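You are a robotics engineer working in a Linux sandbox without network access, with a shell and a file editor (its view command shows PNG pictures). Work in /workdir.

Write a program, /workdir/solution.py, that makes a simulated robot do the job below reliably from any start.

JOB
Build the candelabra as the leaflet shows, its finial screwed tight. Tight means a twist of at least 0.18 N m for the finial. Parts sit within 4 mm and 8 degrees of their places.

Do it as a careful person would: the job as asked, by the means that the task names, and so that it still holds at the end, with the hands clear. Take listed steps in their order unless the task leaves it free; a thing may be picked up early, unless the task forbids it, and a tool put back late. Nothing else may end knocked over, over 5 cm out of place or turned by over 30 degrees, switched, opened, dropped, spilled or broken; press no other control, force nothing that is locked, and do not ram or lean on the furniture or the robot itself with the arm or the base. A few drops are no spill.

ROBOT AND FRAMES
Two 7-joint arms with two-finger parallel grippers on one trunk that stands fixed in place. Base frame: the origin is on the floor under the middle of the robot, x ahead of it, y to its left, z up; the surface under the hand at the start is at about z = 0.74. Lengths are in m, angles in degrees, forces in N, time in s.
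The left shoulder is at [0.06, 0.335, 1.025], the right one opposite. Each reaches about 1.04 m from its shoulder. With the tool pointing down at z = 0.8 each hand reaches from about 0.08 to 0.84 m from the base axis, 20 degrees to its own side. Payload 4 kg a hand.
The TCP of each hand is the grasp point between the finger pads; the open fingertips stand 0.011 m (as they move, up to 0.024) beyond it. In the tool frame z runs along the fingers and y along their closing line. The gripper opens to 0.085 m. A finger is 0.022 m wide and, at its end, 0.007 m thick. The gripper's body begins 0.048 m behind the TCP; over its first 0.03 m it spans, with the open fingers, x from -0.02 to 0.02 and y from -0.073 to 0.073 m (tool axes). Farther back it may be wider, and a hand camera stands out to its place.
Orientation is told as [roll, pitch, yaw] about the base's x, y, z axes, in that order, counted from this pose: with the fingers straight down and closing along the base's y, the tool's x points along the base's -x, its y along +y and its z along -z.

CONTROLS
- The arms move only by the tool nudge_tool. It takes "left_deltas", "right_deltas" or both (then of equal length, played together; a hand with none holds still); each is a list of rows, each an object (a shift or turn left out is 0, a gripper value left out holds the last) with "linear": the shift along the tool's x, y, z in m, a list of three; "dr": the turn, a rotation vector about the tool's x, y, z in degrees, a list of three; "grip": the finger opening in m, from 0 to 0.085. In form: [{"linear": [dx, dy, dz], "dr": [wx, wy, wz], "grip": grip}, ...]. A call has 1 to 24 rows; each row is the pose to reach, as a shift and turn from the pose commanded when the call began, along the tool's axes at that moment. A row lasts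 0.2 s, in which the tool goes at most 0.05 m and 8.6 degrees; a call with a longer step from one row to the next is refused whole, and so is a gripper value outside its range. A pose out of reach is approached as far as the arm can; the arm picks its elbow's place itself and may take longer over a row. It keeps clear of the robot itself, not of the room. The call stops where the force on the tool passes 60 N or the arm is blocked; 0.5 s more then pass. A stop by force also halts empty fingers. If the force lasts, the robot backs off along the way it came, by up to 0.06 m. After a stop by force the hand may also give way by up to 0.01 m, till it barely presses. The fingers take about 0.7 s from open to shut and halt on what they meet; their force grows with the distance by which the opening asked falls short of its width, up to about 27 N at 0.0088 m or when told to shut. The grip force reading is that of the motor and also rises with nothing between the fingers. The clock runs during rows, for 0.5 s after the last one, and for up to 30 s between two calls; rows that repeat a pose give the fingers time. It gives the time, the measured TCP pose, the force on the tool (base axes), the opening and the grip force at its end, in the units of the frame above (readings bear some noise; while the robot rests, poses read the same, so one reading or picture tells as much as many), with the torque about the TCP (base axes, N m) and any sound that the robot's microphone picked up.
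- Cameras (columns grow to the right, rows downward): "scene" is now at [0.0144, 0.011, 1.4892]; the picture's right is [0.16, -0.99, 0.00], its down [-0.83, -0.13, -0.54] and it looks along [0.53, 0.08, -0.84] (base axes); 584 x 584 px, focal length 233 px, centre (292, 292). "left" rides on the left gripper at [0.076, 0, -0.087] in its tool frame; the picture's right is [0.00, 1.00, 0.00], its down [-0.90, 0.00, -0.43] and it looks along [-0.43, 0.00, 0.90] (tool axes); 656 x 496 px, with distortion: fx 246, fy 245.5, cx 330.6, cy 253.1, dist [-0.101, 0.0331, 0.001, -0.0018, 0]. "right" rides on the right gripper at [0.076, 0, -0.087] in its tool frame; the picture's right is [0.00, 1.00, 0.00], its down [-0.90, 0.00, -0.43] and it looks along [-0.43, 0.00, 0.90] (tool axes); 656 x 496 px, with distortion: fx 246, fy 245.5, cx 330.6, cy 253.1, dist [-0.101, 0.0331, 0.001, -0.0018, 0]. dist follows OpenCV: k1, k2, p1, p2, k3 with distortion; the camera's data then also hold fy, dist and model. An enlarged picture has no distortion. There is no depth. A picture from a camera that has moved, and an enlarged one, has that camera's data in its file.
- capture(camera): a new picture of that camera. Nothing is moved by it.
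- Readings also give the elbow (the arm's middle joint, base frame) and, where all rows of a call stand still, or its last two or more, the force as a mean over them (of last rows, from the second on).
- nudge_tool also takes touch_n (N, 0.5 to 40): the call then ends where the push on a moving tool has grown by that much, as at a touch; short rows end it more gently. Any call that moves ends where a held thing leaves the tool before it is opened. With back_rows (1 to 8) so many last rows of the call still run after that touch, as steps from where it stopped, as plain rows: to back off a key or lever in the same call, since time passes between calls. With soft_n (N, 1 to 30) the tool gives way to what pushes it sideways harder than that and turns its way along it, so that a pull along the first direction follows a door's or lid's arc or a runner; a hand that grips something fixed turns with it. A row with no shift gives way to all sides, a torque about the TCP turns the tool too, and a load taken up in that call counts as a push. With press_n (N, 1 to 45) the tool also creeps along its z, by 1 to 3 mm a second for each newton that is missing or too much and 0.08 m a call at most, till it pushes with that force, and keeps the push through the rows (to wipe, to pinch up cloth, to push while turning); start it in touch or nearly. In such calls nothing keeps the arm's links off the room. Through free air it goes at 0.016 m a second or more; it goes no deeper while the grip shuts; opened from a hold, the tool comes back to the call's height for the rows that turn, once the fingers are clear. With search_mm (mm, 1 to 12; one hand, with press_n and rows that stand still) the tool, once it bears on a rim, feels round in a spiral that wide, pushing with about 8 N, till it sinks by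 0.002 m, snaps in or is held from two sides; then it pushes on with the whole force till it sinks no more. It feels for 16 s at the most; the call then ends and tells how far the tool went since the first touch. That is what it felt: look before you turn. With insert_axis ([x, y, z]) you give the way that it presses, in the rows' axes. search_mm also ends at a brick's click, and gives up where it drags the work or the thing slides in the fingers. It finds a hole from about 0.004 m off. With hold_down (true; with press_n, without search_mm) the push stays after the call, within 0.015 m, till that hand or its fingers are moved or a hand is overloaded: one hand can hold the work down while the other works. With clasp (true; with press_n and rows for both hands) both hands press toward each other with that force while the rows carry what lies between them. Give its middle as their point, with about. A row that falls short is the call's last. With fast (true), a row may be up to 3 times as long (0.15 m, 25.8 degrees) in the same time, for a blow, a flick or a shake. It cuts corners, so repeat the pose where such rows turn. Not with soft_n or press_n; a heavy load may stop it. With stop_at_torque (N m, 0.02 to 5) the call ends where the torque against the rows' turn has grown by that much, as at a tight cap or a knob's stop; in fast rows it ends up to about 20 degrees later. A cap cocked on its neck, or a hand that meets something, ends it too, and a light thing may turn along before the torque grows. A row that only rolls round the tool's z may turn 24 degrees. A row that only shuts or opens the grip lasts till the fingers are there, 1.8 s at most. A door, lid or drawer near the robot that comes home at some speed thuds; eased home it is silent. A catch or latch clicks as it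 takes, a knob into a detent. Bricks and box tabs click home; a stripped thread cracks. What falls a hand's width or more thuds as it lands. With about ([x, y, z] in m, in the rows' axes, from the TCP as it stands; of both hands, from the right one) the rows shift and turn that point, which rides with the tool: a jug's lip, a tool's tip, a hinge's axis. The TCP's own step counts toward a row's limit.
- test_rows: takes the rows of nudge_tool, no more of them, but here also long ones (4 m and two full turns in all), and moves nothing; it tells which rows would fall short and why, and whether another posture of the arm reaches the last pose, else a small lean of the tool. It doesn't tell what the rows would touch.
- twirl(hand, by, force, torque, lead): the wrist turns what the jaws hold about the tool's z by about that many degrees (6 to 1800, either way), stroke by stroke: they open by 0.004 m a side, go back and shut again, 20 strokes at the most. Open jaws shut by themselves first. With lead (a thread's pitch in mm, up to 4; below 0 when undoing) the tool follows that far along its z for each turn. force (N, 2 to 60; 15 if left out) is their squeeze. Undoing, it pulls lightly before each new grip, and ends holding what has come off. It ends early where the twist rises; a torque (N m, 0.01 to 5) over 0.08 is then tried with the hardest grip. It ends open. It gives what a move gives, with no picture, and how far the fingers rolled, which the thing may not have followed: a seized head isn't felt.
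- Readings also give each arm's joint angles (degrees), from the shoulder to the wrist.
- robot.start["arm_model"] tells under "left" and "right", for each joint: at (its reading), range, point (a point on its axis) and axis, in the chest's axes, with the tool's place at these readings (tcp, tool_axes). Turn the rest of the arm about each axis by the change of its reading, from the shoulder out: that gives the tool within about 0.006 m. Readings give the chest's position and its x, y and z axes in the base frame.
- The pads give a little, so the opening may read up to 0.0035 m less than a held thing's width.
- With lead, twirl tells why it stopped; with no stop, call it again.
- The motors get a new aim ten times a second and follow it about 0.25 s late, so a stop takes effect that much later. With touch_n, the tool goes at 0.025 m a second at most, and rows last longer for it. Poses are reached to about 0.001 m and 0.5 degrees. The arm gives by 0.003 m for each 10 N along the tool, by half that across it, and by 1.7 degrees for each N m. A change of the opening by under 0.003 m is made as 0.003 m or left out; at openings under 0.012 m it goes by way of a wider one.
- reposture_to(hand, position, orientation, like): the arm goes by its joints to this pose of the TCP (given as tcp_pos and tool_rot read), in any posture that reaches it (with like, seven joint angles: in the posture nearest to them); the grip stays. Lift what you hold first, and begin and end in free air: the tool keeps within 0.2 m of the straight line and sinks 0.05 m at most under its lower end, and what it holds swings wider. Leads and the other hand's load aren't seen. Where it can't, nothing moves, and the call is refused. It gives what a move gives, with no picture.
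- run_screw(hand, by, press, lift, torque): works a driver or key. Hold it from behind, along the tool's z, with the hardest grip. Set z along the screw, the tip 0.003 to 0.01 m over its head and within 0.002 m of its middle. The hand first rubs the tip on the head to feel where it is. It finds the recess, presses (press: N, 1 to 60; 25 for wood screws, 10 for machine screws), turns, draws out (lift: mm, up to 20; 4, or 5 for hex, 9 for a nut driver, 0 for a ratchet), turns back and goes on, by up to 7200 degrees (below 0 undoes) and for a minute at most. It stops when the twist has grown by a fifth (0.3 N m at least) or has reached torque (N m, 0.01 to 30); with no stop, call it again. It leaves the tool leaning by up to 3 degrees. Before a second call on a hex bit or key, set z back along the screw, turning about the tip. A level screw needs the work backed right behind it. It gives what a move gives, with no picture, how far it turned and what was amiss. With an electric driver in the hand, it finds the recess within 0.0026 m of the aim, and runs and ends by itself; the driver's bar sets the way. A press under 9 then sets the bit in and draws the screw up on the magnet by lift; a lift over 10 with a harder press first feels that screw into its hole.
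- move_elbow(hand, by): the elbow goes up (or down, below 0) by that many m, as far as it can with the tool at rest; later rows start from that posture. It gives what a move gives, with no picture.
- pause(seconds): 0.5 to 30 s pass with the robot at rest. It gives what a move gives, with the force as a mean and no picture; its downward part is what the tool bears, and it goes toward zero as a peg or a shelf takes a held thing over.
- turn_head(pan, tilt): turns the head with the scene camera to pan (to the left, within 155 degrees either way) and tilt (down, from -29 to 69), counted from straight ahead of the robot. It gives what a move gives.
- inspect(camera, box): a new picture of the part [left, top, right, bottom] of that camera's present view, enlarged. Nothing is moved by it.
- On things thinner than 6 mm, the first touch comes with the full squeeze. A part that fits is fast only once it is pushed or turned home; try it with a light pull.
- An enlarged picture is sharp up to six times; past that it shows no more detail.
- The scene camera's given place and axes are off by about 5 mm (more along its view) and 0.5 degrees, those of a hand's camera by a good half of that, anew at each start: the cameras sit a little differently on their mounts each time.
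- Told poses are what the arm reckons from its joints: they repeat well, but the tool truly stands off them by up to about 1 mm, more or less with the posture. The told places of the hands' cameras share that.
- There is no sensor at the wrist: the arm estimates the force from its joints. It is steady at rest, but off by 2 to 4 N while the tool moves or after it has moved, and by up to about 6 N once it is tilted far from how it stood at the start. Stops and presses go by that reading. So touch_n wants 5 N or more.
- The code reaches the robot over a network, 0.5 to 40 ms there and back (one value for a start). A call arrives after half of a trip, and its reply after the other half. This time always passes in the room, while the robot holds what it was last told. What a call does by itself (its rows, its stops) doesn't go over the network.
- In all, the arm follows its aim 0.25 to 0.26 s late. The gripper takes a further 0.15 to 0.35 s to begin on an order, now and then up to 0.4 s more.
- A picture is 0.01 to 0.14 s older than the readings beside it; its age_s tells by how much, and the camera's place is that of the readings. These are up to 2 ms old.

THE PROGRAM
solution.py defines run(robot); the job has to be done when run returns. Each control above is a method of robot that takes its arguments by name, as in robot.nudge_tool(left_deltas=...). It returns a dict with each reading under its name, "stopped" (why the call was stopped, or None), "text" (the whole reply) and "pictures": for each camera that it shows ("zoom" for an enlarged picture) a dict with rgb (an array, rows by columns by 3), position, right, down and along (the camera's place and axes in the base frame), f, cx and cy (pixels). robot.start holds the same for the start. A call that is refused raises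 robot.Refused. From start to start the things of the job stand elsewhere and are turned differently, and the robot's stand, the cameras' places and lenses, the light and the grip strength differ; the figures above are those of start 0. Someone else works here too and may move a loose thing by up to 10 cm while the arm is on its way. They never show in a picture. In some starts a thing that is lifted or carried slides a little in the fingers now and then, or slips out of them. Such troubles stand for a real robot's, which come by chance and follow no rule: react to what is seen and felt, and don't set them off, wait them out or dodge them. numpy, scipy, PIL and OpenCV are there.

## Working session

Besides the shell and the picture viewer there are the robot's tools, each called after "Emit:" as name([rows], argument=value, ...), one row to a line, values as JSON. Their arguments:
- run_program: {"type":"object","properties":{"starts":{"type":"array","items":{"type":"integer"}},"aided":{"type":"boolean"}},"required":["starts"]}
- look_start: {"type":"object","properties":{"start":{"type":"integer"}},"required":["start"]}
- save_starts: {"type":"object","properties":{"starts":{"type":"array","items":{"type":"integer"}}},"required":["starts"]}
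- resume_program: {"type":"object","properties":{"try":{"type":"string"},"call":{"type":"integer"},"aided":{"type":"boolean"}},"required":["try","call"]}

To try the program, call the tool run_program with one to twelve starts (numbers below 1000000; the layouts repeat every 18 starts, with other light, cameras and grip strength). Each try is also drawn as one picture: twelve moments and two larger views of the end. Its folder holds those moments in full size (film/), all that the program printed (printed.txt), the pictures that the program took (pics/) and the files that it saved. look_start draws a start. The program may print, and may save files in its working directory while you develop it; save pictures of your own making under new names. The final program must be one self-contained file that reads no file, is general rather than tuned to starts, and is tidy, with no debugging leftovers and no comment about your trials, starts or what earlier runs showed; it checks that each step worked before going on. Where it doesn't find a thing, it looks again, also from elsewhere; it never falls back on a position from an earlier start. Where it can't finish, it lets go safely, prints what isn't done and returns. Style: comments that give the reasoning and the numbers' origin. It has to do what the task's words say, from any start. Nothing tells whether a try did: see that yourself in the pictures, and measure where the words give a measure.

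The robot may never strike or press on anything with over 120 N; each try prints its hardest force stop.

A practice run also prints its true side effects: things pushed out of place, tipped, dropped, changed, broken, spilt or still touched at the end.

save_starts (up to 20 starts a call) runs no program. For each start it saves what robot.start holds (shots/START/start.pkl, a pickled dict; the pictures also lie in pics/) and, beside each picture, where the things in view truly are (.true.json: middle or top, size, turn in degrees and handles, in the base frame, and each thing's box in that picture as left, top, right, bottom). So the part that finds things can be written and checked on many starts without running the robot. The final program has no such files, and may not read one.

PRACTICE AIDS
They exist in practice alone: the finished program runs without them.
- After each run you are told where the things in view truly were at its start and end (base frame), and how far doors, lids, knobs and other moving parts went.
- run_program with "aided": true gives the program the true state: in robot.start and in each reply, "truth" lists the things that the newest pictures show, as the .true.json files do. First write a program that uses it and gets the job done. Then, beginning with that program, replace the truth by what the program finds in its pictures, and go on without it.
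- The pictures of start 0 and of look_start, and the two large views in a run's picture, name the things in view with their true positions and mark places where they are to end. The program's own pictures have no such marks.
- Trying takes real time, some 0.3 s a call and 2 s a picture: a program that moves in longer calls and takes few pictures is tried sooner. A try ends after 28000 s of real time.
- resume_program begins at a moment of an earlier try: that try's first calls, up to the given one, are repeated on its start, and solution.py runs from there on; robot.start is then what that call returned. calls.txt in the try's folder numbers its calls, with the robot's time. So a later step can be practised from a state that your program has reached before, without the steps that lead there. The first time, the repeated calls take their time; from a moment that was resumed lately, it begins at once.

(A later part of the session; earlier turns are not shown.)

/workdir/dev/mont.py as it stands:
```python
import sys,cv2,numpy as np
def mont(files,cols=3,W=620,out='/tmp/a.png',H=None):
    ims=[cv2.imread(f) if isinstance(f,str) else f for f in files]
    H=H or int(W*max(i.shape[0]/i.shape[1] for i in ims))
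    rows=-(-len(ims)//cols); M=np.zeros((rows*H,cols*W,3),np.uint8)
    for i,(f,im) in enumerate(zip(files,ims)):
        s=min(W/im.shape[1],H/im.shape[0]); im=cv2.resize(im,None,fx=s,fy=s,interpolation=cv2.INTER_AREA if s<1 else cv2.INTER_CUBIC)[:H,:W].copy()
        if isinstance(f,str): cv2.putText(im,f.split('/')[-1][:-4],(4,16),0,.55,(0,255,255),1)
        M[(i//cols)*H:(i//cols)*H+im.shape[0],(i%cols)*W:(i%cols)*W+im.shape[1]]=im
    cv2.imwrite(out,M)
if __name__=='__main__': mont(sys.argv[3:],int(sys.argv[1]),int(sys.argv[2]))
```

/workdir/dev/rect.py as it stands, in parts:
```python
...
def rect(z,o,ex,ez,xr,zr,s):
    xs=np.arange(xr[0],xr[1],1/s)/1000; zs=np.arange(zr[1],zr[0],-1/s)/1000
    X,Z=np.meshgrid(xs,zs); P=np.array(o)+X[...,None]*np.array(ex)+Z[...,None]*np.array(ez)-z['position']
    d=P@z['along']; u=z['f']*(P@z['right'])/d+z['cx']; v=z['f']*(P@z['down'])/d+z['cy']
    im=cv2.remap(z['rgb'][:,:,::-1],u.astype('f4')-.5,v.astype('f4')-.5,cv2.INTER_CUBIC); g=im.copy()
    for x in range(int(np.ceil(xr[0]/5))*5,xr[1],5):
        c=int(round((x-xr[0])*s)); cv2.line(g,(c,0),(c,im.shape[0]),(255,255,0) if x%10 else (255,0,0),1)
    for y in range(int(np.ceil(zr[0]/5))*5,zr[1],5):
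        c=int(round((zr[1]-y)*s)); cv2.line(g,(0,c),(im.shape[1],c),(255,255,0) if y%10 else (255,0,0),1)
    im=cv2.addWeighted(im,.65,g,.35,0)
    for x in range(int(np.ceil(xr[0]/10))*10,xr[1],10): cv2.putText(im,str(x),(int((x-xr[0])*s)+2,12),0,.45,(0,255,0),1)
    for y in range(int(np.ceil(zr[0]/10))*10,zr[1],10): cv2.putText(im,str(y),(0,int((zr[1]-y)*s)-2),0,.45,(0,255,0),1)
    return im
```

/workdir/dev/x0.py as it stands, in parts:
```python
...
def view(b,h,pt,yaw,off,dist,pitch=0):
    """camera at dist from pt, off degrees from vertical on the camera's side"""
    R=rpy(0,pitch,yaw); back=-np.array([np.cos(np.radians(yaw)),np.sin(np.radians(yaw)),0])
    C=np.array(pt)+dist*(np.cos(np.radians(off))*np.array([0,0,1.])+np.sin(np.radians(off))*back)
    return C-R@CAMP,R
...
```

View /tmp/a.png

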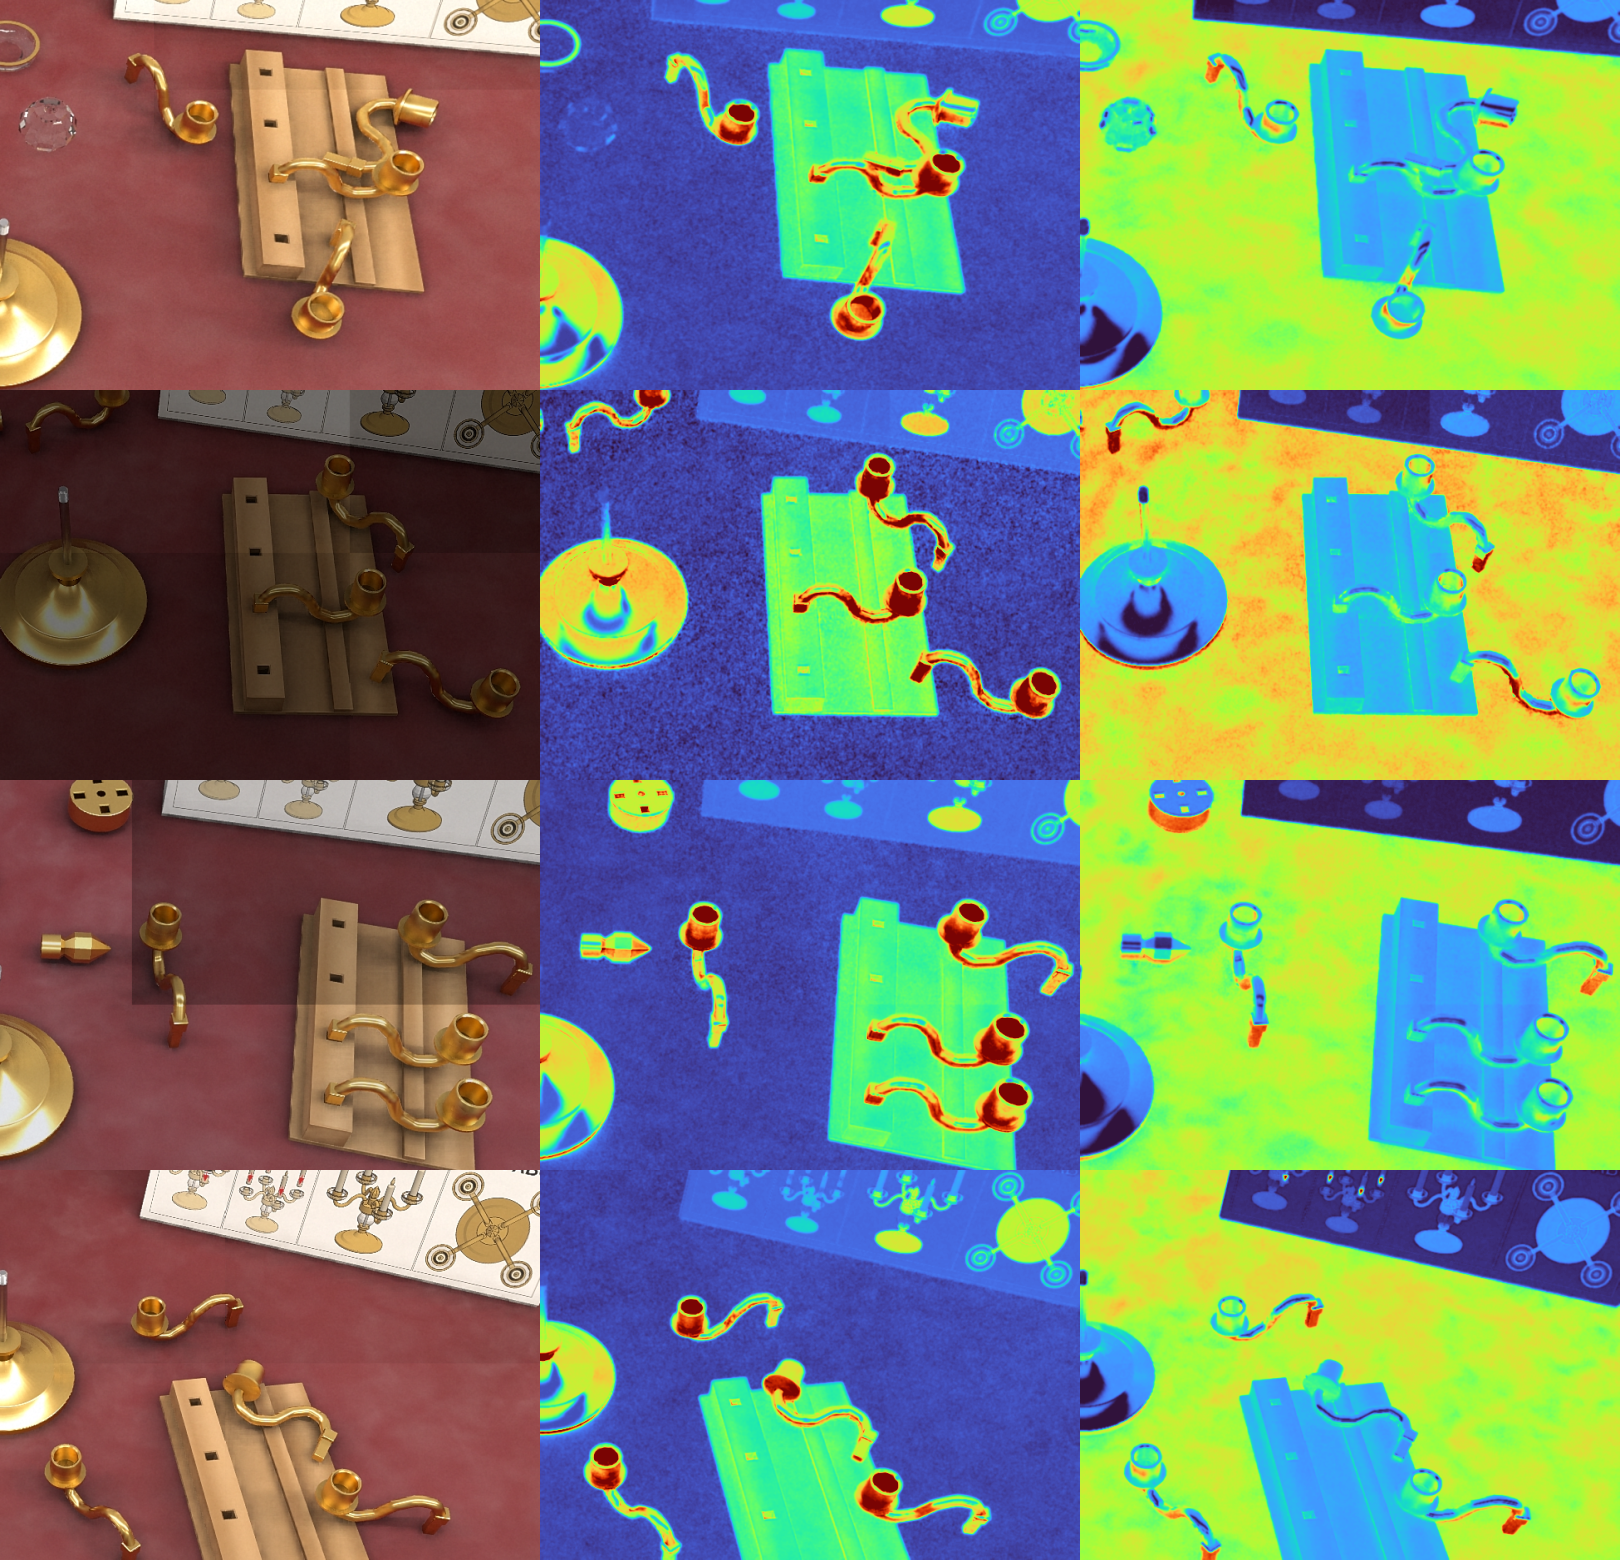

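```bash
mkdir -p /workdir/dev/src; cd /workdir/dev/src; cat > 10_geometry.py <<'EOF'
import itertools

import cv2
import numpy as np
from scipy.spatial import cKDTree
from scipy.spatial.transform import Rotation

MM = 0.001
TABLE = 0.74                      # height of the table top, from the task
X, Y, Z = np.eye(3)
DOWN = np.diag([-1.0, 1.0, -1.0])  # the tool's axes at roll = pitch = yaw = 0


# ---------------------------------------------------------------- poses (4 x 4 matrices)

def unit(v):
    v = np.asarray(v, float)
    return v / (np.linalg.norm(v, axis=-1, keepdims=True) + 1e-12)


def pose(position=(0, 0, 0), axes=np.eye(3)):
    T = np.eye(4)
    T[:3, :3], T[:3, 3] = axes, position
    return T


def rot(axis, degrees):
    return cv2.Rodrigues(unit(axis) * np.radians(degrees))[0]


def turn(axis, degrees, about=(0, 0, 0)):
    R = rot(axis, degrees)
    return pose(about - R @ about, R)


def inverse(T):
    return pose(-T[:3, :3].T @ T[:3, 3], T[:3, :3].T)


def apply(T, points):
    return np.asarray(points) @ T[:3, :3].T + T[:3, 3]


def shifted(T, by):
    return pose(T[:3, 3] + by, T[:3, :3])


def rotation_vector(R):
    """In degrees."""
    return Rotation.from_matrix(R[:3, :3]).as_rotvec(degrees=True)


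def angle(a, b):
    return np.degrees(np.arccos(np.clip(unit(a) @ unit(b), -1, 1)))


def swing(a, b):
    """The least rotation that takes direction a to direction b."""
    axis = np.cross(a, b)
    return rot(axis if np.linalg.norm(axis) > 1e-9 else np.cross(a, [0.6, 0.48, 0.64]), angle(a, b))


def heading(v):
    return np.degrees(np.arctan2(v[1], v[0]))


def along(degrees):
    return rot(Z, degrees) @ X


def nudged(T, x, frame):
    """T shifted by x[:3] and turned by x[3:] (radians) along and about the axes of a frame."""
    step = pose(x[:3], cv2.Rodrigues(np.asarray(x[3:6], float))[0])
    return frame @ step @ inverse(frame) @ T


def spread(mm, degrees):
    """Six standard deviations for nudged()."""
    return np.r_[np.broadcast_to(mm, 3) * MM, np.radians(np.broadcast_to(degrees, 3))]


def thinned(points, spacing):
    _, keep = np.unique(np.round(points / spacing).astype(int), axis=0, return_index=True)
    return points[keep]
EOF
cat > 20_shapes.py <<'EOF'


# ---------------------------------------------------------------- shapes of the things

def lathe(profile, sides=48, at=(0, 0, 0)):
    """Rings of (radius, height), listed with the material to their left."""
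    a = np.arange(sides) * 2 * np.pi / sides
    return np.array([np.c_[r * np.cos(a), r * np.sin(a), np.full(sides, z)] for r, z in profile]) + at


def prism(profile, at=(0, 0, 0)):
    """Rectangular rings of (half length, half width, height)."""
    return np.array([[(a, b, z), (-a, b, z), (-a, -b, z), (a, -b, z)] for a, b, z in profile]) + at


def block(length, width, bottom, top, at=(0, 0, 0)):
    a, b = length / 2, width / 2
    return prism([(0, 0, bottom), (a, b, bottom), (a, b, top), (0, 0, top)], at)


def tube(path, radius, sides=24):
    """A round bar along a path of (x, z)."""
    centre = np.array([(x, 0, z) for x, z in path], float)
    legs = unit(np.diff(centre, axis=0))
    across = np.cross(Y, unit(np.r_[legs[:1], legs] + np.r_[legs, legs[-1:]]))
    a = np.arange(sides)[:, None] * 2 * np.pi / sides
    return np.array([c + radius * (np.cos(a) * u + np.sin(a) * Y) for c, u in zip(centre, across)])


class Shape:
    """A surface made of stacks of rings (mm), kept as short pieces of edge and as points.

    An edge shows in a picture where one of its two faces turns away from the camera, or where
    they meet in a crease. `unseen` stacks, such as clear glass, count for collisions alone.
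    """

    def __init__(self, name, stuff, stacks, unseen=(), pitch=1.2):
        self.name, self.stuff, self.pitch = name, stuff, pitch * MM
        stacks = [np.asarray(s, float) * MM for s in stacks]
        edges = np.concatenate([self._edges(s) for s in stacks])
        start, run, left, right = edges.transpose(1, 0, 2)
        length = np.linalg.norm(run, axis=1)
        pieces = np.ceil(length / self.pitch - 1e-6).astype(int)
        owner = np.repeat(np.arange(len(pieces)), pieces)
        share = (np.arange(len(owner)) - np.repeat(np.cumsum(pieces) - pieces, pieces) + 0.5) / pieces[owner]
        self.points = start[owner] + share[:, None] * run[owner]
        self.tangents, self.lengths = unit(run)[owner], length[owner] / pieces[owner]
        self.left, self.right = left[owner], right[owner]
        self.crease = np.sum(self.left * self.right, axis=1) < np.cos(np.radians(28))
        self.skin = np.concatenate([self._skin(s) for s in stacks])
        hull = np.concatenate([self.skin] + [self._skin(np.asarray(s, float) * MM) for s in unseen])
        self.cloud = thinned(hull, 2.5 * self.pitch)
        self.centre = (hull.min(0) + hull.max(0)) / 2
        self.radius = np.linalg.norm(hull - self.centre, axis=1).max()
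        self.rims = {}

    @staticmethod
    def _edges(V):
        """Start, run and the two face normals of each edge of a stack."""
        W = np.roll(V, -1, axis=1)
        N = unit(np.cross(W[1:] - V[:-1], V[1:] - W[:-1]))
        round_ = np.stack([V, W - V, np.r_[N[:1], N], np.r_[N, N[-1:]]], axis=2)
        upward = np.stack([V[:-1], V[1:] - V[:-1], np.roll(N, 1, axis=1), N], axis=2)
        return np.r_[round_.reshape(-1, 4, 3), upward.reshape(-1, 4, 3)]

    def _skin(self, V):
        points = []
        for lower, upper in zip(V[:-1], V[1:]):
            for s in np.linspace(0, 1, 2 + int(np.linalg.norm(upper - lower, axis=1).max() / self.pitch)):
                ring = lower + s * (upper - lower)
                run = np.roll(ring, -1, axis=0) - ring
                count = 1 + int(np.linalg.norm(run, axis=1).max() / self.pitch)
                points += [ring + run * k / count for k in range(count)]
        return thinned(np.concatenate(points), 0.7 * self.pitch)


def socket(quarter):
    mouth = prism([(6.2, 5.2, 26), (5.2, 4.2, 25), (5.2, 4.2, 20)], (21, 0, 0))
    return mouth @ rot(Z, 90 * quarter).T


# All sizes are in mm, measured on enlarged pictures of the parts. Each part's origin is the
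# middle of its underside (for an arm: of its peg), with z up as it is built in.
FOOT = Shape("foot", "brass", [
    lathe([(0, 0), (70, 0), (70, 4), (62, 11), (52, 16), (30, 26), (11, 41), (11, 50), (17, 55), (17, 60), (4, 60)], 72),
    lathe([(4, 60), (4, 147), (2.8, 148), (0, 148)], 24)], pitch=1.6)
BALL = Shape("ball", "glass", [
    lathe([(4.4, 1.5), (5.9, 0), (13.5, 0), (13.5, 3), (12, 3.5), (20.8, 11.5), (25, 21), (25, 29), (20.8, 38.5),
           (12, 46.5), (13.5, 47), (13.5, 50), (5.9, 50), (4.4, 48.5), (4.4, 47)], 12)])
HUB = Shape("hub", "brass", [
    lathe([(0, 0), (23, 0), (30, 6), (30, 26), (4.4, 26), (4.4, 20)], 72), *map(socket, range(4))])
FINIAL = Shape("finial", "brass", [
    lathe([(4.4, 4), (4.4, 1.3), (5.7, 0), (10.5, 0), (10.5, 16), (9, 16)]),
    lathe([(9, 16), (5.8, 20.5), (13, 28), (13, 43), (0.7, 60), (0, 60)], 8)])
ARM = Shape("arm", "brass", [
    block(10, 8, 0, 20), block(12, 11, 20, 32),
    tube([(1, 29), (8, 40), (19, 46.5), (31, 44), (41, 33), (52, 15.5), (68, 7.5), (83, 11.5), (90, 22), (91, 29)], 4.8),
    lathe([(5, 28), (18, 34), (18, 36), (13.3, 36), (13.3, 60), (10.5, 60), (10.5, 40), (0, 40)], at=(91, 0, 0))])
DISH = Shape("dish", "brass", [lathe([(26.3, 17), (26.3, 15), (29.7, 15), (29.7, 17), (26.3, 17)], 72)],
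             [lathe([(14, 0), (20, 0), (29.5, 8), (29.5, 15)])])
CANDLE = Shape("candle", "white", [
    lathe([(0, 0), (9, 0), (10, 1), (10, 100), (2, 103), (5, 112), (0.6, 128), (0, 128)], 36)])
EOF
cat > 30_vision.py <<'EOF'


# ---------------------------------------------------------------- fitting shapes to pictures

def step(value, at, width):
    return np.clip((value - at) / width + 0.5, 0, 1)


def disc(radius):
    size = 2 * max(1, int(round(radius))) + 1
    return cv2.getStructuringElement(cv2.MORPH_ELLIPSE, (size, size))


def sample(image, pixels):
    pixels = np.asarray(pixels, np.float32)
    return cv2.remap(image, pixels[..., 0], pixels[..., 1], cv2.INTER_LINEAR, borderMode=cv2.BORDER_REPLICATE)


def camera_pose(picture):
    axes = np.array([picture[k] for k in ("right", "down", "along")]).T
    return pose(picture["position"], Rotation.from_matrix(axes).as_matrix())


class View:
    """An enlarged picture with its camera's pose T and what is known to stand in its way."""

    def __init__(self, picture, correction, tool=None, opening=None):
        self.told = camera_pose(picture)
        self.T = self.told @ correction
        self.f = picture["f"]
        self.centre = np.array([picture["cx"], picture["cy"]]) - 0.5  # pixel middles lie at +0.5
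        self.rgb = cv2.GaussianBlur(picture["rgb"].astype(np.float32), (0, 0), 0.8)
        self.level = cv2.GaussianBlur(self.rgb, (0, 0), 3) + 8
        self.size = np.array(self.rgb.shape[1::-1])
        self.tool, self.opening = tool, opening
        self.maps = None

    def project(self, seen):
        """Pixels of points given in the camera's frame."""
        return self.f * seen[..., :2] / np.maximum(seen[..., 2:], 0.01) + self.centre

    def shows(self, seen, margin=3):
        """Which points (camera frame) lie in the picture and not behind the camera's own gripper."""
        pixels = self.project(seen)
        inside = np.all((pixels > margin) & (pixels < self.size - 1 - margin), axis=-1)
        if self.tool is not None:
            mount = inverse(self.tool) @ self.T
            rays = seen @ mount[:3, :3].T + 1e-9
            for low, high in finger_boxes(self.opening):
                a, b = (low - mount[:3, 3]) / rays, (high - mount[:3, 3]) / rays
                enter, leave = np.minimum(a, b).max(-1), np.maximum(a, b).min(-1)
                inside &= ~((enter < leave) & (enter < 0.99) & (leave > 0))
        return inside

    def edge_strength(self, pixels, normals, offsets):
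        """How strongly (0 to 1) the colour changes across lines, at offsets along their normals."""
        tangents = normals[:, ::-1] * (1, -1)
        grid = pixels[:, None] + offsets[:, None] * normals[:, None]
        ahead, behind = (sum(sample(self.rgb, grid + side * normals[:, None] + t * tangents[:, None])
                             for t in (-1.5, 0, 1.5)) for side in (1, -1))
        change = (ahead - behind) / 3 / sample(self.level, grid)
        red, green, blue = change.transpose(2, 0, 1)
        # Hue counts double: shadows and gleams change the brightness but hardly the hue.
        size = np.sqrt((red - green) ** 2 + (green - blue) ** 2 + (0.5 * change.mean(-1)) ** 2)
        return size / (size + 0.08)


def contour(shape, T, others=None):
    """The edge pieces that show of a shape at T (camera frame), with their outward directions.

    Returns their indices, the unit directions in the picture, and which lie on the outline.
    """
    sight = unit(shape.points - inverse(T)[:3, 3])
    a, b = np.sum(shape.left * sight, axis=1) < 0, np.sum(shape.right * sight, axis=1) < 0
    index = np.flatnonzero((a != b) | (shape.crease & a))
    seen = apply(T, shape.points[index])
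    seen[:, 2] = np.maximum(seen[:, 2], 0.01)
    flat = seen[:, :2] / seen[:, 2:]

    def in_picture(direction):
        direction = direction @ T[:3, :3].T
        return direction[:, :2] - flat * direction[:, 2:]

    run = in_picture(shape.tangents[index])
    normals = unit(run[:, ::-1] * (1, -1))
    normals *= np.sign(np.sum(normals * in_picture(shape.left[index] + shape.right[index]), axis=1))[:, None]

    # A coarse depth picture of the skin tells which pieces are hidden.
    cell = 1.3 * shape.pitch / seen[:, 2].min()
    corner = flat.min(0) - 4 * cell
    size = ((flat.max(0) - corner) / cell).astype(int) + 5

    def depths(points):
        points = points[points[:, 2] > 0.01]
        cells = np.floor((points[:, :2] / points[:, 2:] - corner) / cell).astype(int)
        keep = np.all((cells >= 0) & (cells < size), axis=1)
        depth = np.full(size[0] * size[1], 9.0)
        np.minimum.at(depth, cells[keep] @ (size[1], 1), points[keep, 2])
        return depth.reshape(size)

    own = depths(apply(T, shape.skin))
    here = tuple(((flat - corner) / cell).astype(int).T)
    beside = tuple(((flat - corner) / cell + 1.6 * normals).astype(int).T)
    keep = cv2.dilate(own, np.ones((3, 3)))[here] > seen[:, 2] - 1.5 * shape.pitch
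    keep &= np.linalg.norm(run, axis=1) > 0.3  # an edge seen end-on has no direction
    if others is not None and len(others):
        keep &= cv2.erode(depths(others), np.ones((2, 2)))[here] > seen[:, 2] - 2 * MM
    outline = (a != b)[index] & (own[beside] > 8)
    return index[keep], normals[keep], outline[keep]


def match(shape, view, T, others, window):
    """Pair the edges of a shape at T (camera frame) with the picture's edges within a window (m)."""
    index, normals, _ = contour(shape, T, others)
    seen = apply(T, shape.points[index])
    keep = view.shows(seen)
    index, normals, seen = index[keep], normals[keep], seen[keep]
    if len(index) < 8:
        return None
    pixels = view.project(seen)
    reach = max(window * view.f / np.median(seen[:, 2]), 2.0)
    stride = 0.5 if reach < 6 else 1.0
    offsets = np.arange(-np.ceil(reach / stride), np.ceil(reach / stride) + 1) * stride
    strength = view.edge_strength(pixels, normals, offsets)
    before, middle, after = strength[:, :-2], strength[:, 1:-1], strength[:, 2:]
    peak = (middle >= before) & (middle > after)
    # Below 0.2 a peak is the camera's grain.
    merit = peak * np.maximum(middle - 0.2, 0) * np.exp(-0.5 * (offsets[1:-1] / (0.6 * reach)) ** 2)
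    best = np.arange(len(index)), merit.argmax(1)
    bend = np.minimum(before[best] - 2 * middle[best] + after[best], -1e-6)
    offset = offsets[1:-1][best[1]] + stride * np.clip(0.5 * (before[best] - after[best]) / bend, -0.5, 0.5)
    trust = np.minimum(merit[best] / 0.2, 1)
    return dict(index=index, normals=normals, goal=pixels + offset[:, None] * normals, trust=trust,
                metres=seen[:, 2] / view.f, offset=offset, reach=reach)


def fit(shape, views, place, sigma, x=None, others=None, windows=(5, 3.5, 2.5, 1.5, 1, 0.6, 0.6)):
    """Find the parameters x at which a shape's edges lie on those of the pictures.

    place(x) gives the shape's pose in each view's camera frame; sigma is how far x may be from
    zero. Returns x and the share of the visible edges that found a partner close by.
    """
    x = np.zeros(len(sigma)) if x is None else np.array(x, float)
    others = others or [None] * len(views)
    for window in windows:
        pairs = [match(shape, v, T, o, window * MM) for v, T, o in zip(views, place(x), others)]
        found = [m for m in pairs if m]
        if not found:
            return x, 0.0

        def misfit(x):
            return np.concatenate([
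                np.sum((v.project(apply(T, shape.points[m["index"]])) - m["goal"]) * m["normals"], axis=1) * m["metres"]
                for v, T, m in zip(views, place(x), pairs) if m])

        lengths = np.concatenate([shape.lengths[m["index"]] for m in found])
        trust = np.concatenate([m["trust"] for m in found])
        scale = np.concatenate([0.3 * m["reach"] * m["metres"] for m in found])
        error = misfit(x)
        slope = np.array([misfit(x + d) - error for d in np.diag(sigma) * 0.01]).T * 100
        move = np.zeros(len(x))
        for _ in range(4):
            # Every 5 mm of edge counts as one measurement; far partners count for little.
            weight = trust * lengths / (5 * MM) / (scale ** 2 + (error + slope @ move) ** 2)
            move = -np.linalg.solve(slope.T * weight @ slope + np.eye(len(x)), slope.T * weight @ error + x / sigma)
        x += move * sigma
    close = np.exp(-0.5 * ((error + slope @ move) / scale) ** 2)
    return x, float(lengths @ (trust * close) / lengths.sum())


def fit_pose(shape, views, guess, sigma, frame=None, others=None, tries=0, enough=1.0):
    """The pose of a shape near a guess, and the quality of the fit (0 to 1).

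    sigma applies in `frame`, by default level axes through the shape's middle. If the fit from
    the guess isn't good enough, up to `tries` more are started round it.
    """
    frame = pose(apply(guess, shape.centre)) if frame is None else frame
    cameras = [inverse(v.T) for v in views]
    hiders = None if others is None else [apply(C, others) for C in cameras]

    def place(x):
        T = nudged(guess, x, frame)
        return [C @ T for C in cameras]

    x, quality = fit(shape, views, place, sigma, None, hiders)
    random = np.random.default_rng(0)
    for _ in range(tries):
        if quality >= enough:
            break
        start = random.normal(size=6) * sigma
        x, quality = max((x, quality), fit(shape, views, place, sigma, start, hiders), key=lambda f: f[1])
    return nudged(guess, x, frame), quality
EOF
cat > 25_gripper.py <<'EOF'


# ---------------------------------------------------------------- the gripper's shape

FULL = 0.085                           # the widest opening
CAMERA = np.array([0.076, 0, -0.087])  # the hand camera's place in the tool frame


def fingertip(opening):
    """How far the tips stand beyond the TCP. They swing on 57 mm links: 11 mm open, 24 mm shut."""
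    return np.sqrt(0.05715 ** 2 - (opening / 2 - 0.005) ** 2) - 0.0328


def finger_boxes(opening):
    """Boxes (low corner, high corner; tool frame) round the pads, their links and the palm."""
    y, tip = opening / 2, fingertip(opening)
    side = [((-0.011, y, tip - 0.038), (0.011, y + 0.0075, tip)),
            ((-0.009, y + 0.007, tip - 0.038), (0.009, y + 0.015, tip - 0.006)),
            ((-0.020, y, -0.048), (0.020, y + 0.033, tip - 0.036))]
    boxes = side + [((a, -e, c), (d, -b, f)) for (a, b, c), (d, e, f) in side]
    return np.array(boxes + [((-0.02, -0.073, -0.095), (0.02, 0.073, -0.048))])
EOF
cat > ../tools.py <<'EOF'
import glob,os,sys,pickle,json,time,numpy as np,cv2
HERE=os.path.dirname(os.path.abspath(__file__))
def source(upto='99'): return ''.join(open(f).read() for f in sorted(glob.glob(HERE+'/src/*.py')) if os.path.basename(f)[:2]<=upto)
exec(compile(source(),'src','exec'))
from mont import mont
def load(run): return pickle.load(open(f'{HERE}/../runs/{run}/pics.pkl','rb'))
def overlay(view,items,scale=1,im=None,others=None):
    if im is None:
        im=view.rgb[:,:,::-1]; im=np.clip(im*max(1,110/im.mean()),0,255).astype('u1'); im=cv2.resize(im,None,fx=scale,fy=scale,interpolation=cv2.INTER_CUBIC)
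    for shape,T in items:
        C=inverse(view.T)@T
        i,n,o=contour(shape,C,None if others is None else apply(inverse(view.T),others)); s=apply(C,shape.points[i]); k=view.shows(s)
        for p,oo in zip((view.project(s)[k]+.5)*scale-.5,o[k]): cv2.circle(im,(int(p[0]*8),int(p[1]*8)),6,(0,255,0) if oo else (255,255,0),-1,cv2.LINE_AA,3)
    return im
def show(T,shape=None):
    p=T[:3,3] if shape is None else apply(T,shape.centre)
    return f'{np.round(p*1000,1)} yaw {heading(T[:3,0]):.1f} tilt {angle(T[:3,2],Z):.1f}'
EOF
cd ..; cat > t1.py <<'EOF'
from tools import *
for s in (FOOT,BALL,HUB,FINIAL,ARM,DISH,CANDLE): print(s.name,len(s.points),len(s.skin),len(s.cloud))
B=load('004_start0')
for h,shape,T0 in (('left',HUB,pose([.487,.223,.74],rot(Z,113))),('right',ARM,pose([.396,-.322,.768],rot(Z,93)@rot(Y,2.6))@pose(-ARM.centre))):
    vs=[View(B[f'cal_{h}{i}'],np.eye(4)) for i in range(8)]
    F=pose(apply(T0,shape.centre))
    def place(x): return [inverse(v.told@nudged(np.eye(4),x[6:],np.eye(4)))@nudged(T0,x[:6],F) for v in vs]
    t=time.time(); x,q=fit(shape,vs,place,np.r_[spread(2,(.05,.05,2) if h=='left' else 2),spread(3,.3)]); print(h,q,time.time()-t,np.round(x[:3]*1e3,2),np.degrees(x[3:6]).round(2),np.round(x[6:9]*1e3,2),np.degrees(x[9:]).round(2))
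    fix=nudged(np.eye(4),x[6:],np.eye(4)); T=nudged(T0,x[:6],F); np.save(f'fix0_{h}.npy',fix); ims=[]
    for v in vs:
        v.T=v.told@fix; T1,q=fit_pose(shape,[v],T,spread(3,3)); print('   ',np.round((apply(T1,shape.centre)-apply(T,shape.centre))*1e3,2),rotation_vector(T1@inverse(T)).round(2),round(q,2))
        ims.append(overlay(v,[(shape,T1)]))
    if h=='left': keep=[ims[0],ims[7]]
    else: keep+=[ims[0],ims[2],ims[6],ims[7]]
mont(keep,3,656)
EOF
python3 t1.py
```

```text
foot 11472 19522 2890
ball 1956 6620 1220
hub 6432 10665 1349
finial 2184 4089 614
arm 7311 11638 1445
dish 1584 1760 772
candle 4788 7214 948
left 0.5296113623333986 0.2467939853668213 [ 0.81 -0.33  0.55] [ 0.01 -0.01  0.11] [-3.44 -2.15  0.05] [-0.01  0.22 -0.2 ]
    [-0.3   0.36 -0.86] [-0.04 -0.77  0.02] 0.82
    [-0.25  0.25 -2.4 ] [-0.06 -0.73  0.04] 0.78
    [ 1.2   0.36 -0.34] [ 0.18  0.11 -0.03] 0.81
    [ 0.25 -0.07 -0.86] [-0.49 -1.13  0.  ] 0.8
    [-0.53  0.85 -1.31] [0.76 0.64 0.03] 0.76
    [ 0.25  0.11 -0.67] [ 0.54 -0.95 -0.04] 0.81
    [-0.01  0.53 -0.89] [-0.39 -0.29 -0.1 ] 0.74
    [ 0.11 -0.04 -0.06] [-0.01  0.32 -0.14] 0.77
right 0.4653902384659044 0.2740955352783203 [-0.88  0.01 -1.03] [ 0.41 -0.29  0.37] [-2.65 -2.53  1.87] [-0.15  0.05 -0.22]
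    [-0.02 -0.26 -1.06] [ 0.92  0.31 -0.15] 0.6
    [-0.04  0.13 -0.11] [ 0.79  0.26 -0.12] 0.61
    [ 0.71  0.33 -0.81] [ 0.39 -0.31  0.4 ] 0.44
    [ 0.13  0.31 -1.09] [ 1.43  0.2  -0.13] 0.62
    [-0.2   0.15 -0.26] [ 0.25  0.18 -0.17] 0.57
    [ 0.02 -0.14 -1.44] [-0.13  0.12 -0.12] 0.61
    [ 0.09 -0.39 -0.37] [-1.25 -0.7   0.07] 0.51
    [ 0.82  0.04 -0.95] [-0.02  0.03  0.28] 0.44
```

View /tmp/a.png

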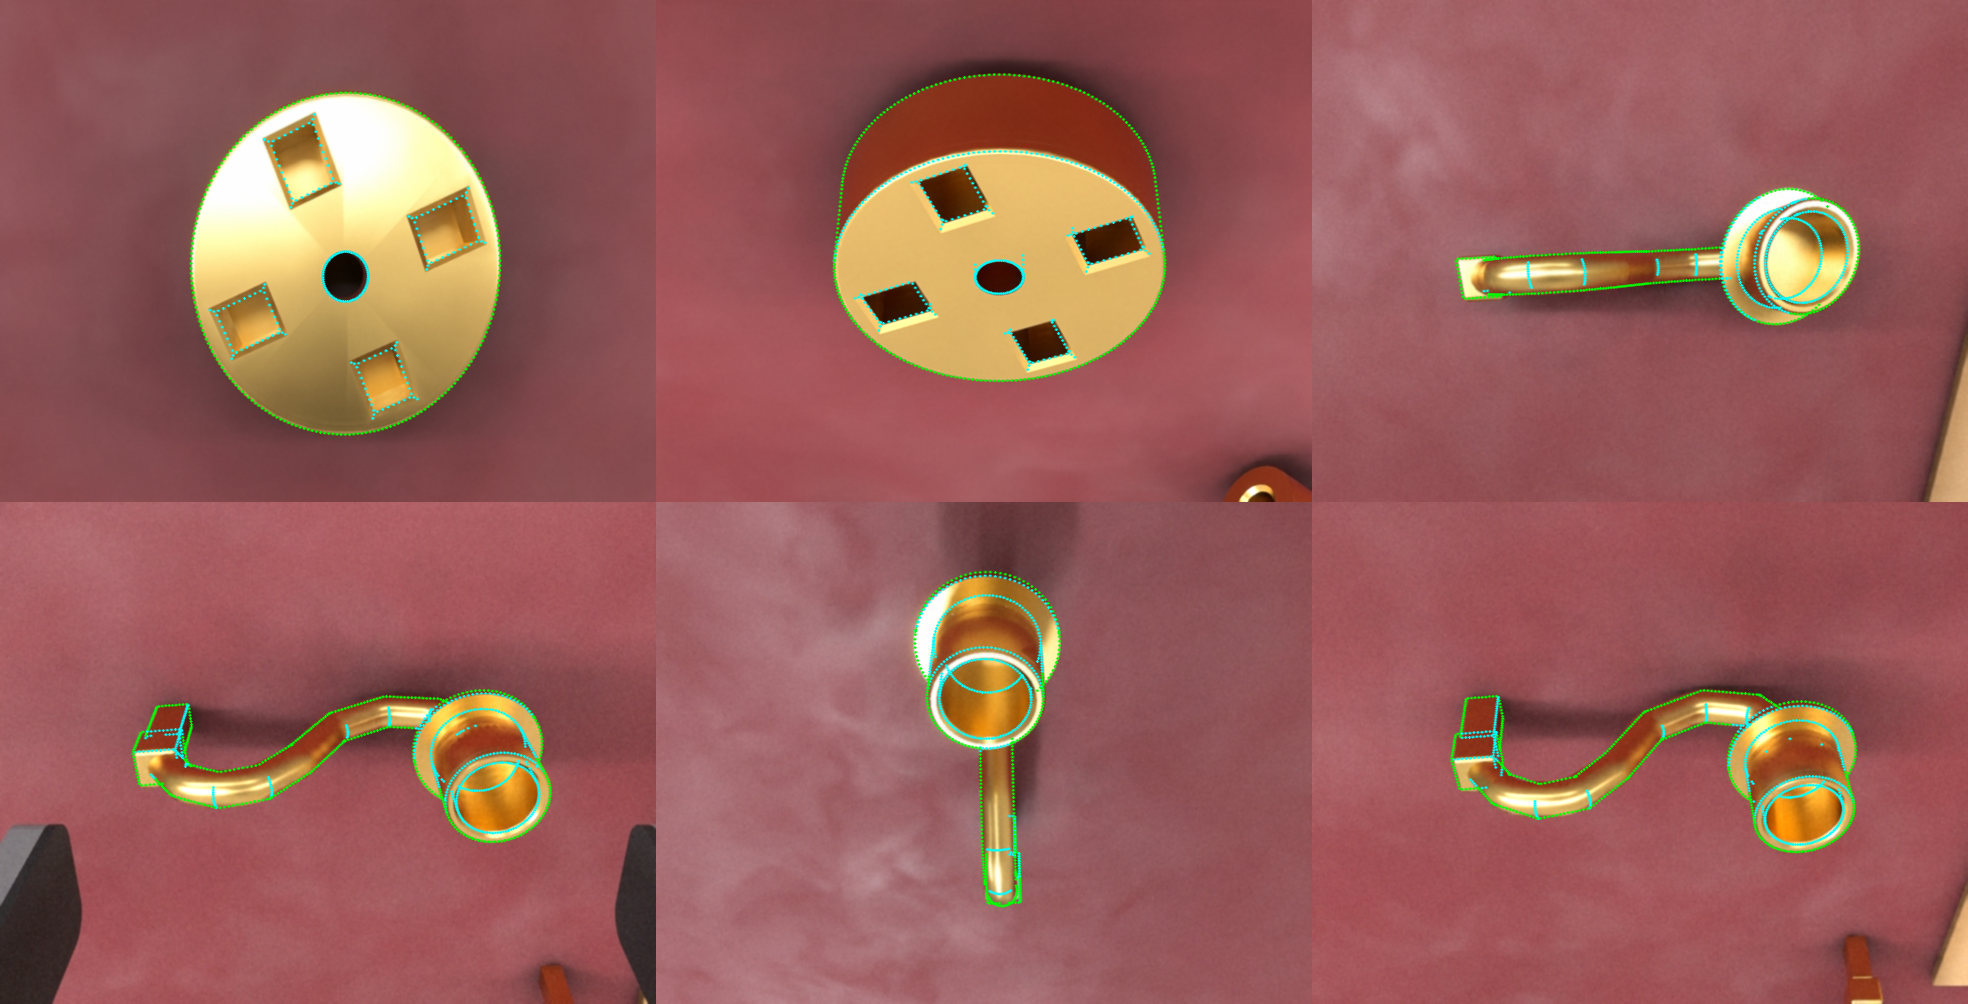

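```bash
cd /workdir/dev; python3 - <<'EOF'
s=open('src/20_shapes.py').read()
s=s.replace("unseen=(), pitch=1.2):","unseen=(), pitch=1.2, crease=42):").replace("np.cos(np.radians(28))","np.cos(np.radians(crease))")
s=s.replace("prism([(6.2, 5.2, 26), (5.2","prism([(6.5, 5.5, 26), (6.2, 5.2, 26), (5.2")
open('src/20_shapes.py','w').write(s)
EOF
cat > shapefit.py <<'EOF'
from tools import *
FIX={h:np.load(f'{HERE}/fix0_{h}.npy') for h in('left','right')}
def raw_points(stacks,pitch,base=None):
    e=np.concatenate([Shape._edges(np.asarray(s,float)*MM) for s in stacks]); st,run=e[:,0],e[:,1]
    if base is None:
        pieces=np.ceil(np.linalg.norm(run,axis=1)/pitch-1e-6).astype(int); owner=np.repeat(np.arange(len(pieces)),pieces)
        base=owner,(np.arange(len(owner))-np.repeat(np.cumsum(pieces)-pieces,pieces)+.5)/pieces[owner]
    return st[base[0]]+base[1][:,None]*run[base[0]],base
def shapefit(build,par,items,psig=1.,vs=(.6,.3),windows=(3,2,1.5,1,.7,.5,.5,.4,.4),**kw):
    """items: (view, world pose guess, group, group sigma)"""
    keys=list(par); p0=np.array([par[k] for k in keys],float); p=p0.copy(); groups=sorted({i[2] for i in items}); n=len(keys)
    gs={i[2]:i[3] for i in items}
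    sig=np.r_[np.full(n,psig),np.concatenate([gs[g] for g in groups]),np.tile(spread(*vs),len(items))]; x=np.zeros(len(sig))
    def place(x,k,c):
        v,T,g,_=items[k]; a=n+6*groups.index(g); b=n+6*len(groups)+6*k; F=pose(apply(T,c))
        return inverse(v.T)@nudged(nudged(T,x[a:a+6],F),x[b:b+6],F)
    c=Shape('s','brass',build(**par),**kw).centre
    for w in windows:
        p=p0+x[:n]; st=build(**dict(zip(keys,p))); S=Shape('s','brass',st,**kw); P,base=raw_points(st,S.pitch)
        ms=[match(S,items[k][0],place(x,k,c),None,w*MM) for k in range(len(items))]
        def res(x,P): return np.concatenate([np.sum((items[k][0].project(apply(place(x,k,c),P[m['index']]))-m['goal'])*m['normals'],1)*m['metres'] for k,m in enumerate(ms)])
        e=res(x,P); J=[]
        for i in range(len(x)):
            d=np.zeros(len(x)); d[i]=sig[i]*.01
            J.append((res(x+d,raw_points(build(**dict(zip(keys,p+d[:n]))),S.pitch,base)[0] if i<n else P)-e)*100)
        J=np.array(J).T; L=np.concatenate([S.lengths[m['index']]*m['trust'] for m in ms]); sc=np.concatenate([.3*m['reach']*m['metres'] for m in ms]); mv=np.zeros(len(x))
        for _ in range(5):
            W=L/.002/(sc**2+(e+J@mv)**2); H=J.T*W@J+np.eye(len(x)); mv=-np.linalg.solve(H,J.T*W@e+x/sig)
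        x+=mv*sig
    sd=np.sqrt(np.diag(np.linalg.inv(H)))*sig
    print(' '.join(f'{k}={a:.2f}({b:.2f})' for k,a,b in zip(keys,p0+x[:n],sd)))
    S=Shape('s','brass',build(**dict(zip(keys,p0+x[:n]))),**kw)
    Ts=[items[k][0].T@place(x,k,c) for k in range(len(items))]
    for g in groups: print(' group',g,show([T for T,i in zip(Ts,items) if i[2]==g][0]))
    print(' q',[round(fit_pose(S,[i[0]],T,spread(.3,.3))[1],2) for i,T in zip(items,Ts)])
    return [overlay(i[0],[(S,T)]) for i,T in zip(items,Ts)]
def V(P,name,h,opening=.085,tool=True): return View(P[name],FIX[h],pose(P[name]['tool'][0],P[name]['tool'][1]) if tool else None,opening)
def pre(S,v,T,sg=spread(4,4)): return fit_pose(S,[v],T,sg,tries=10)[0]
EOF
cat > t2.py <<'EOF'
from shapefit import *
A=load('003_start0');B=load('004_start0');C=load('005_start0')
onT=spread((2,2,.2),(.05,.05,2)); free=spread(3,3); out=[]
def hub(r,c,rb,zb,bore,a,b,ch,rs): 
    m=prism([(a+ch+.3,b+ch+.3,26),(a+ch,b+ch,26),(a,b,26-ch),(a,b,20)],(rs,0,0))
    return [lathe([(0,0),(rb,0),(r,zb),(r,26-c),(r-c,26),(bore,26),(bore,20)],72)]+[m@rot(Z,90*k).T for k in range(4)]
T=pose([.4878,.2227,.74],rot(Z,113))
it=[(V(B,f'cal_left{i}','left'),T,'t',onT) for i in range(8)]+[(V(A,n,'left'),T,'t',onT) for n in('hub_top','hub_45')]
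v=V(B,'hub_s0','right'); it.append((v,pre(HUB,v,pose([.5,.14,.974])),'h',free))
o=shapefit(hub,dict(r=30,c=.5,rb=23,zb=6,bore=4.4,a=5.2,b=4.2,ch=1,rs=21),it); out+=[o[-2],o[-1]]
def arm(L,pa,pb,pz,ba,bb,bz,tr,fr,f0,f1,cz,cr,ci,ct,cc,**k):
    path=[(k[f'x{i}'],k[f'z{i}']) for i in range(10)]
    return [block(pa,pb,0,pz),block(ba,bb,pz,bz),tube(path,tr),lathe([(5,cz),(fr,f0),(fr,f1),(cr,f1),(cr,ct-cc),(cr-cc,ct),(ci+cc,ct),(ci,ct-cc),(ci,45)],at=(L,0,0))]
par=dict(L=91,pa=10,pb=8,pz=20,ba=12,bb=11,bz=32,tr=4.8,fr=18,f0=34,f1=36,cz=28,cr=13.3,ci=10.5,ct=60,cc=.6)
for i,(a,b) in enumerate([(1, 29), (8, 40), (19, 46.5), (31, 44), (41, 33), (52, 15.5), (68, 7.5), (83, 11.5), (90, 22), (91, 29)]): par[f'x{i}']=a; par[f'z{i}']=b
T=pose([.3951,-.322,.767],rot(Z,93.3)@rot(Y,2.6))@pose(-ARM.centre)
it=[(V(B,f'cal_right{i}','right'),T,'t',free) for i in range(8)]+[(V(A,n,'right'),T,'t',free) for n in('arm_top','arm_side')]
v=V(C,'arm_s0','right'); Th=pre(ARM,v,pose([.4998-.0235,.1394,.999-.052],rot(Y,2.6)))
it+=[(V(C,n,'right'),Th,'h',free) for n in('arm_s0','arm_s1','arm_s2')]
o=shapefit(arm,par,it,psig=1.5); out+=[o[9],o[10],o[11],o[12]]
mont(out,3,656)
EOF
python3 t2.py
```

```text
r=29.97(0.03) c=0.05(0.01) rb=23.12(0.19) zb=5.91(0.03) bore=4.41(0.01) a=5.19(0.01) b=4.22(0.01) ch=1.01(0.01) rs=20.80(0.02)
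 group h [500.4 143.  974.3] yaw -0.1 tilt 0.5
 group t [487.6 223.1 740.3] yaw 113.1 tilt 0.5
 q [0.89, 0.87, 0.82, 0.88, 0.84, 0.9, 0.72, 0.75, 0.88, 0.77, 0.87]
L=90.16(0.18) pa=9.68(0.04) pb=7.64(0.10) pz=20.62(0.08) ba=11.96(0.04) bb=12.00(0.04) bz=31.53(0.10) tr=4.84(0.01) fr=18.18(0.04) f0=33.56(0.13) f1=35.51(0.14) cz=27.43(0.14) cr=12.85(0.03) ci=11.43(0.02) ct=59.50(0.17) cc=0.00(0.01) x0=1.46(0.71) z0=30.07(1.07) x1=9.12(0.11) z1=41.66(0.15) x2=19.19(0.27) z2=45.13(0.14) x3=27.52(0.18) z3=44.08(0.17) x4=39.71(0.16) z4=33.46(0.20) x5=50.30(0.14) z5=15.09(0.14) x6=65.55(0.16) z6=6.47(0.12) x7=81.72(0.19) z7=10.74(0.14) x8=89.02(0.22) z8=22.13(0.29) x9=90.23(0.34) z9=29.20(1.45)
 group h [477.  136.8 947. ] yaw 2.1 tilt 2.5
 group t [ 398.1 -373.9  739.3] yaw 93.3 tilt 2.3
 q [0.77, 0.77, 0.65, 0.76, 0.79, 0.78, 0.74, 0.61, 0.8, 0.63, 0.63, 0.77, 0.65]
```

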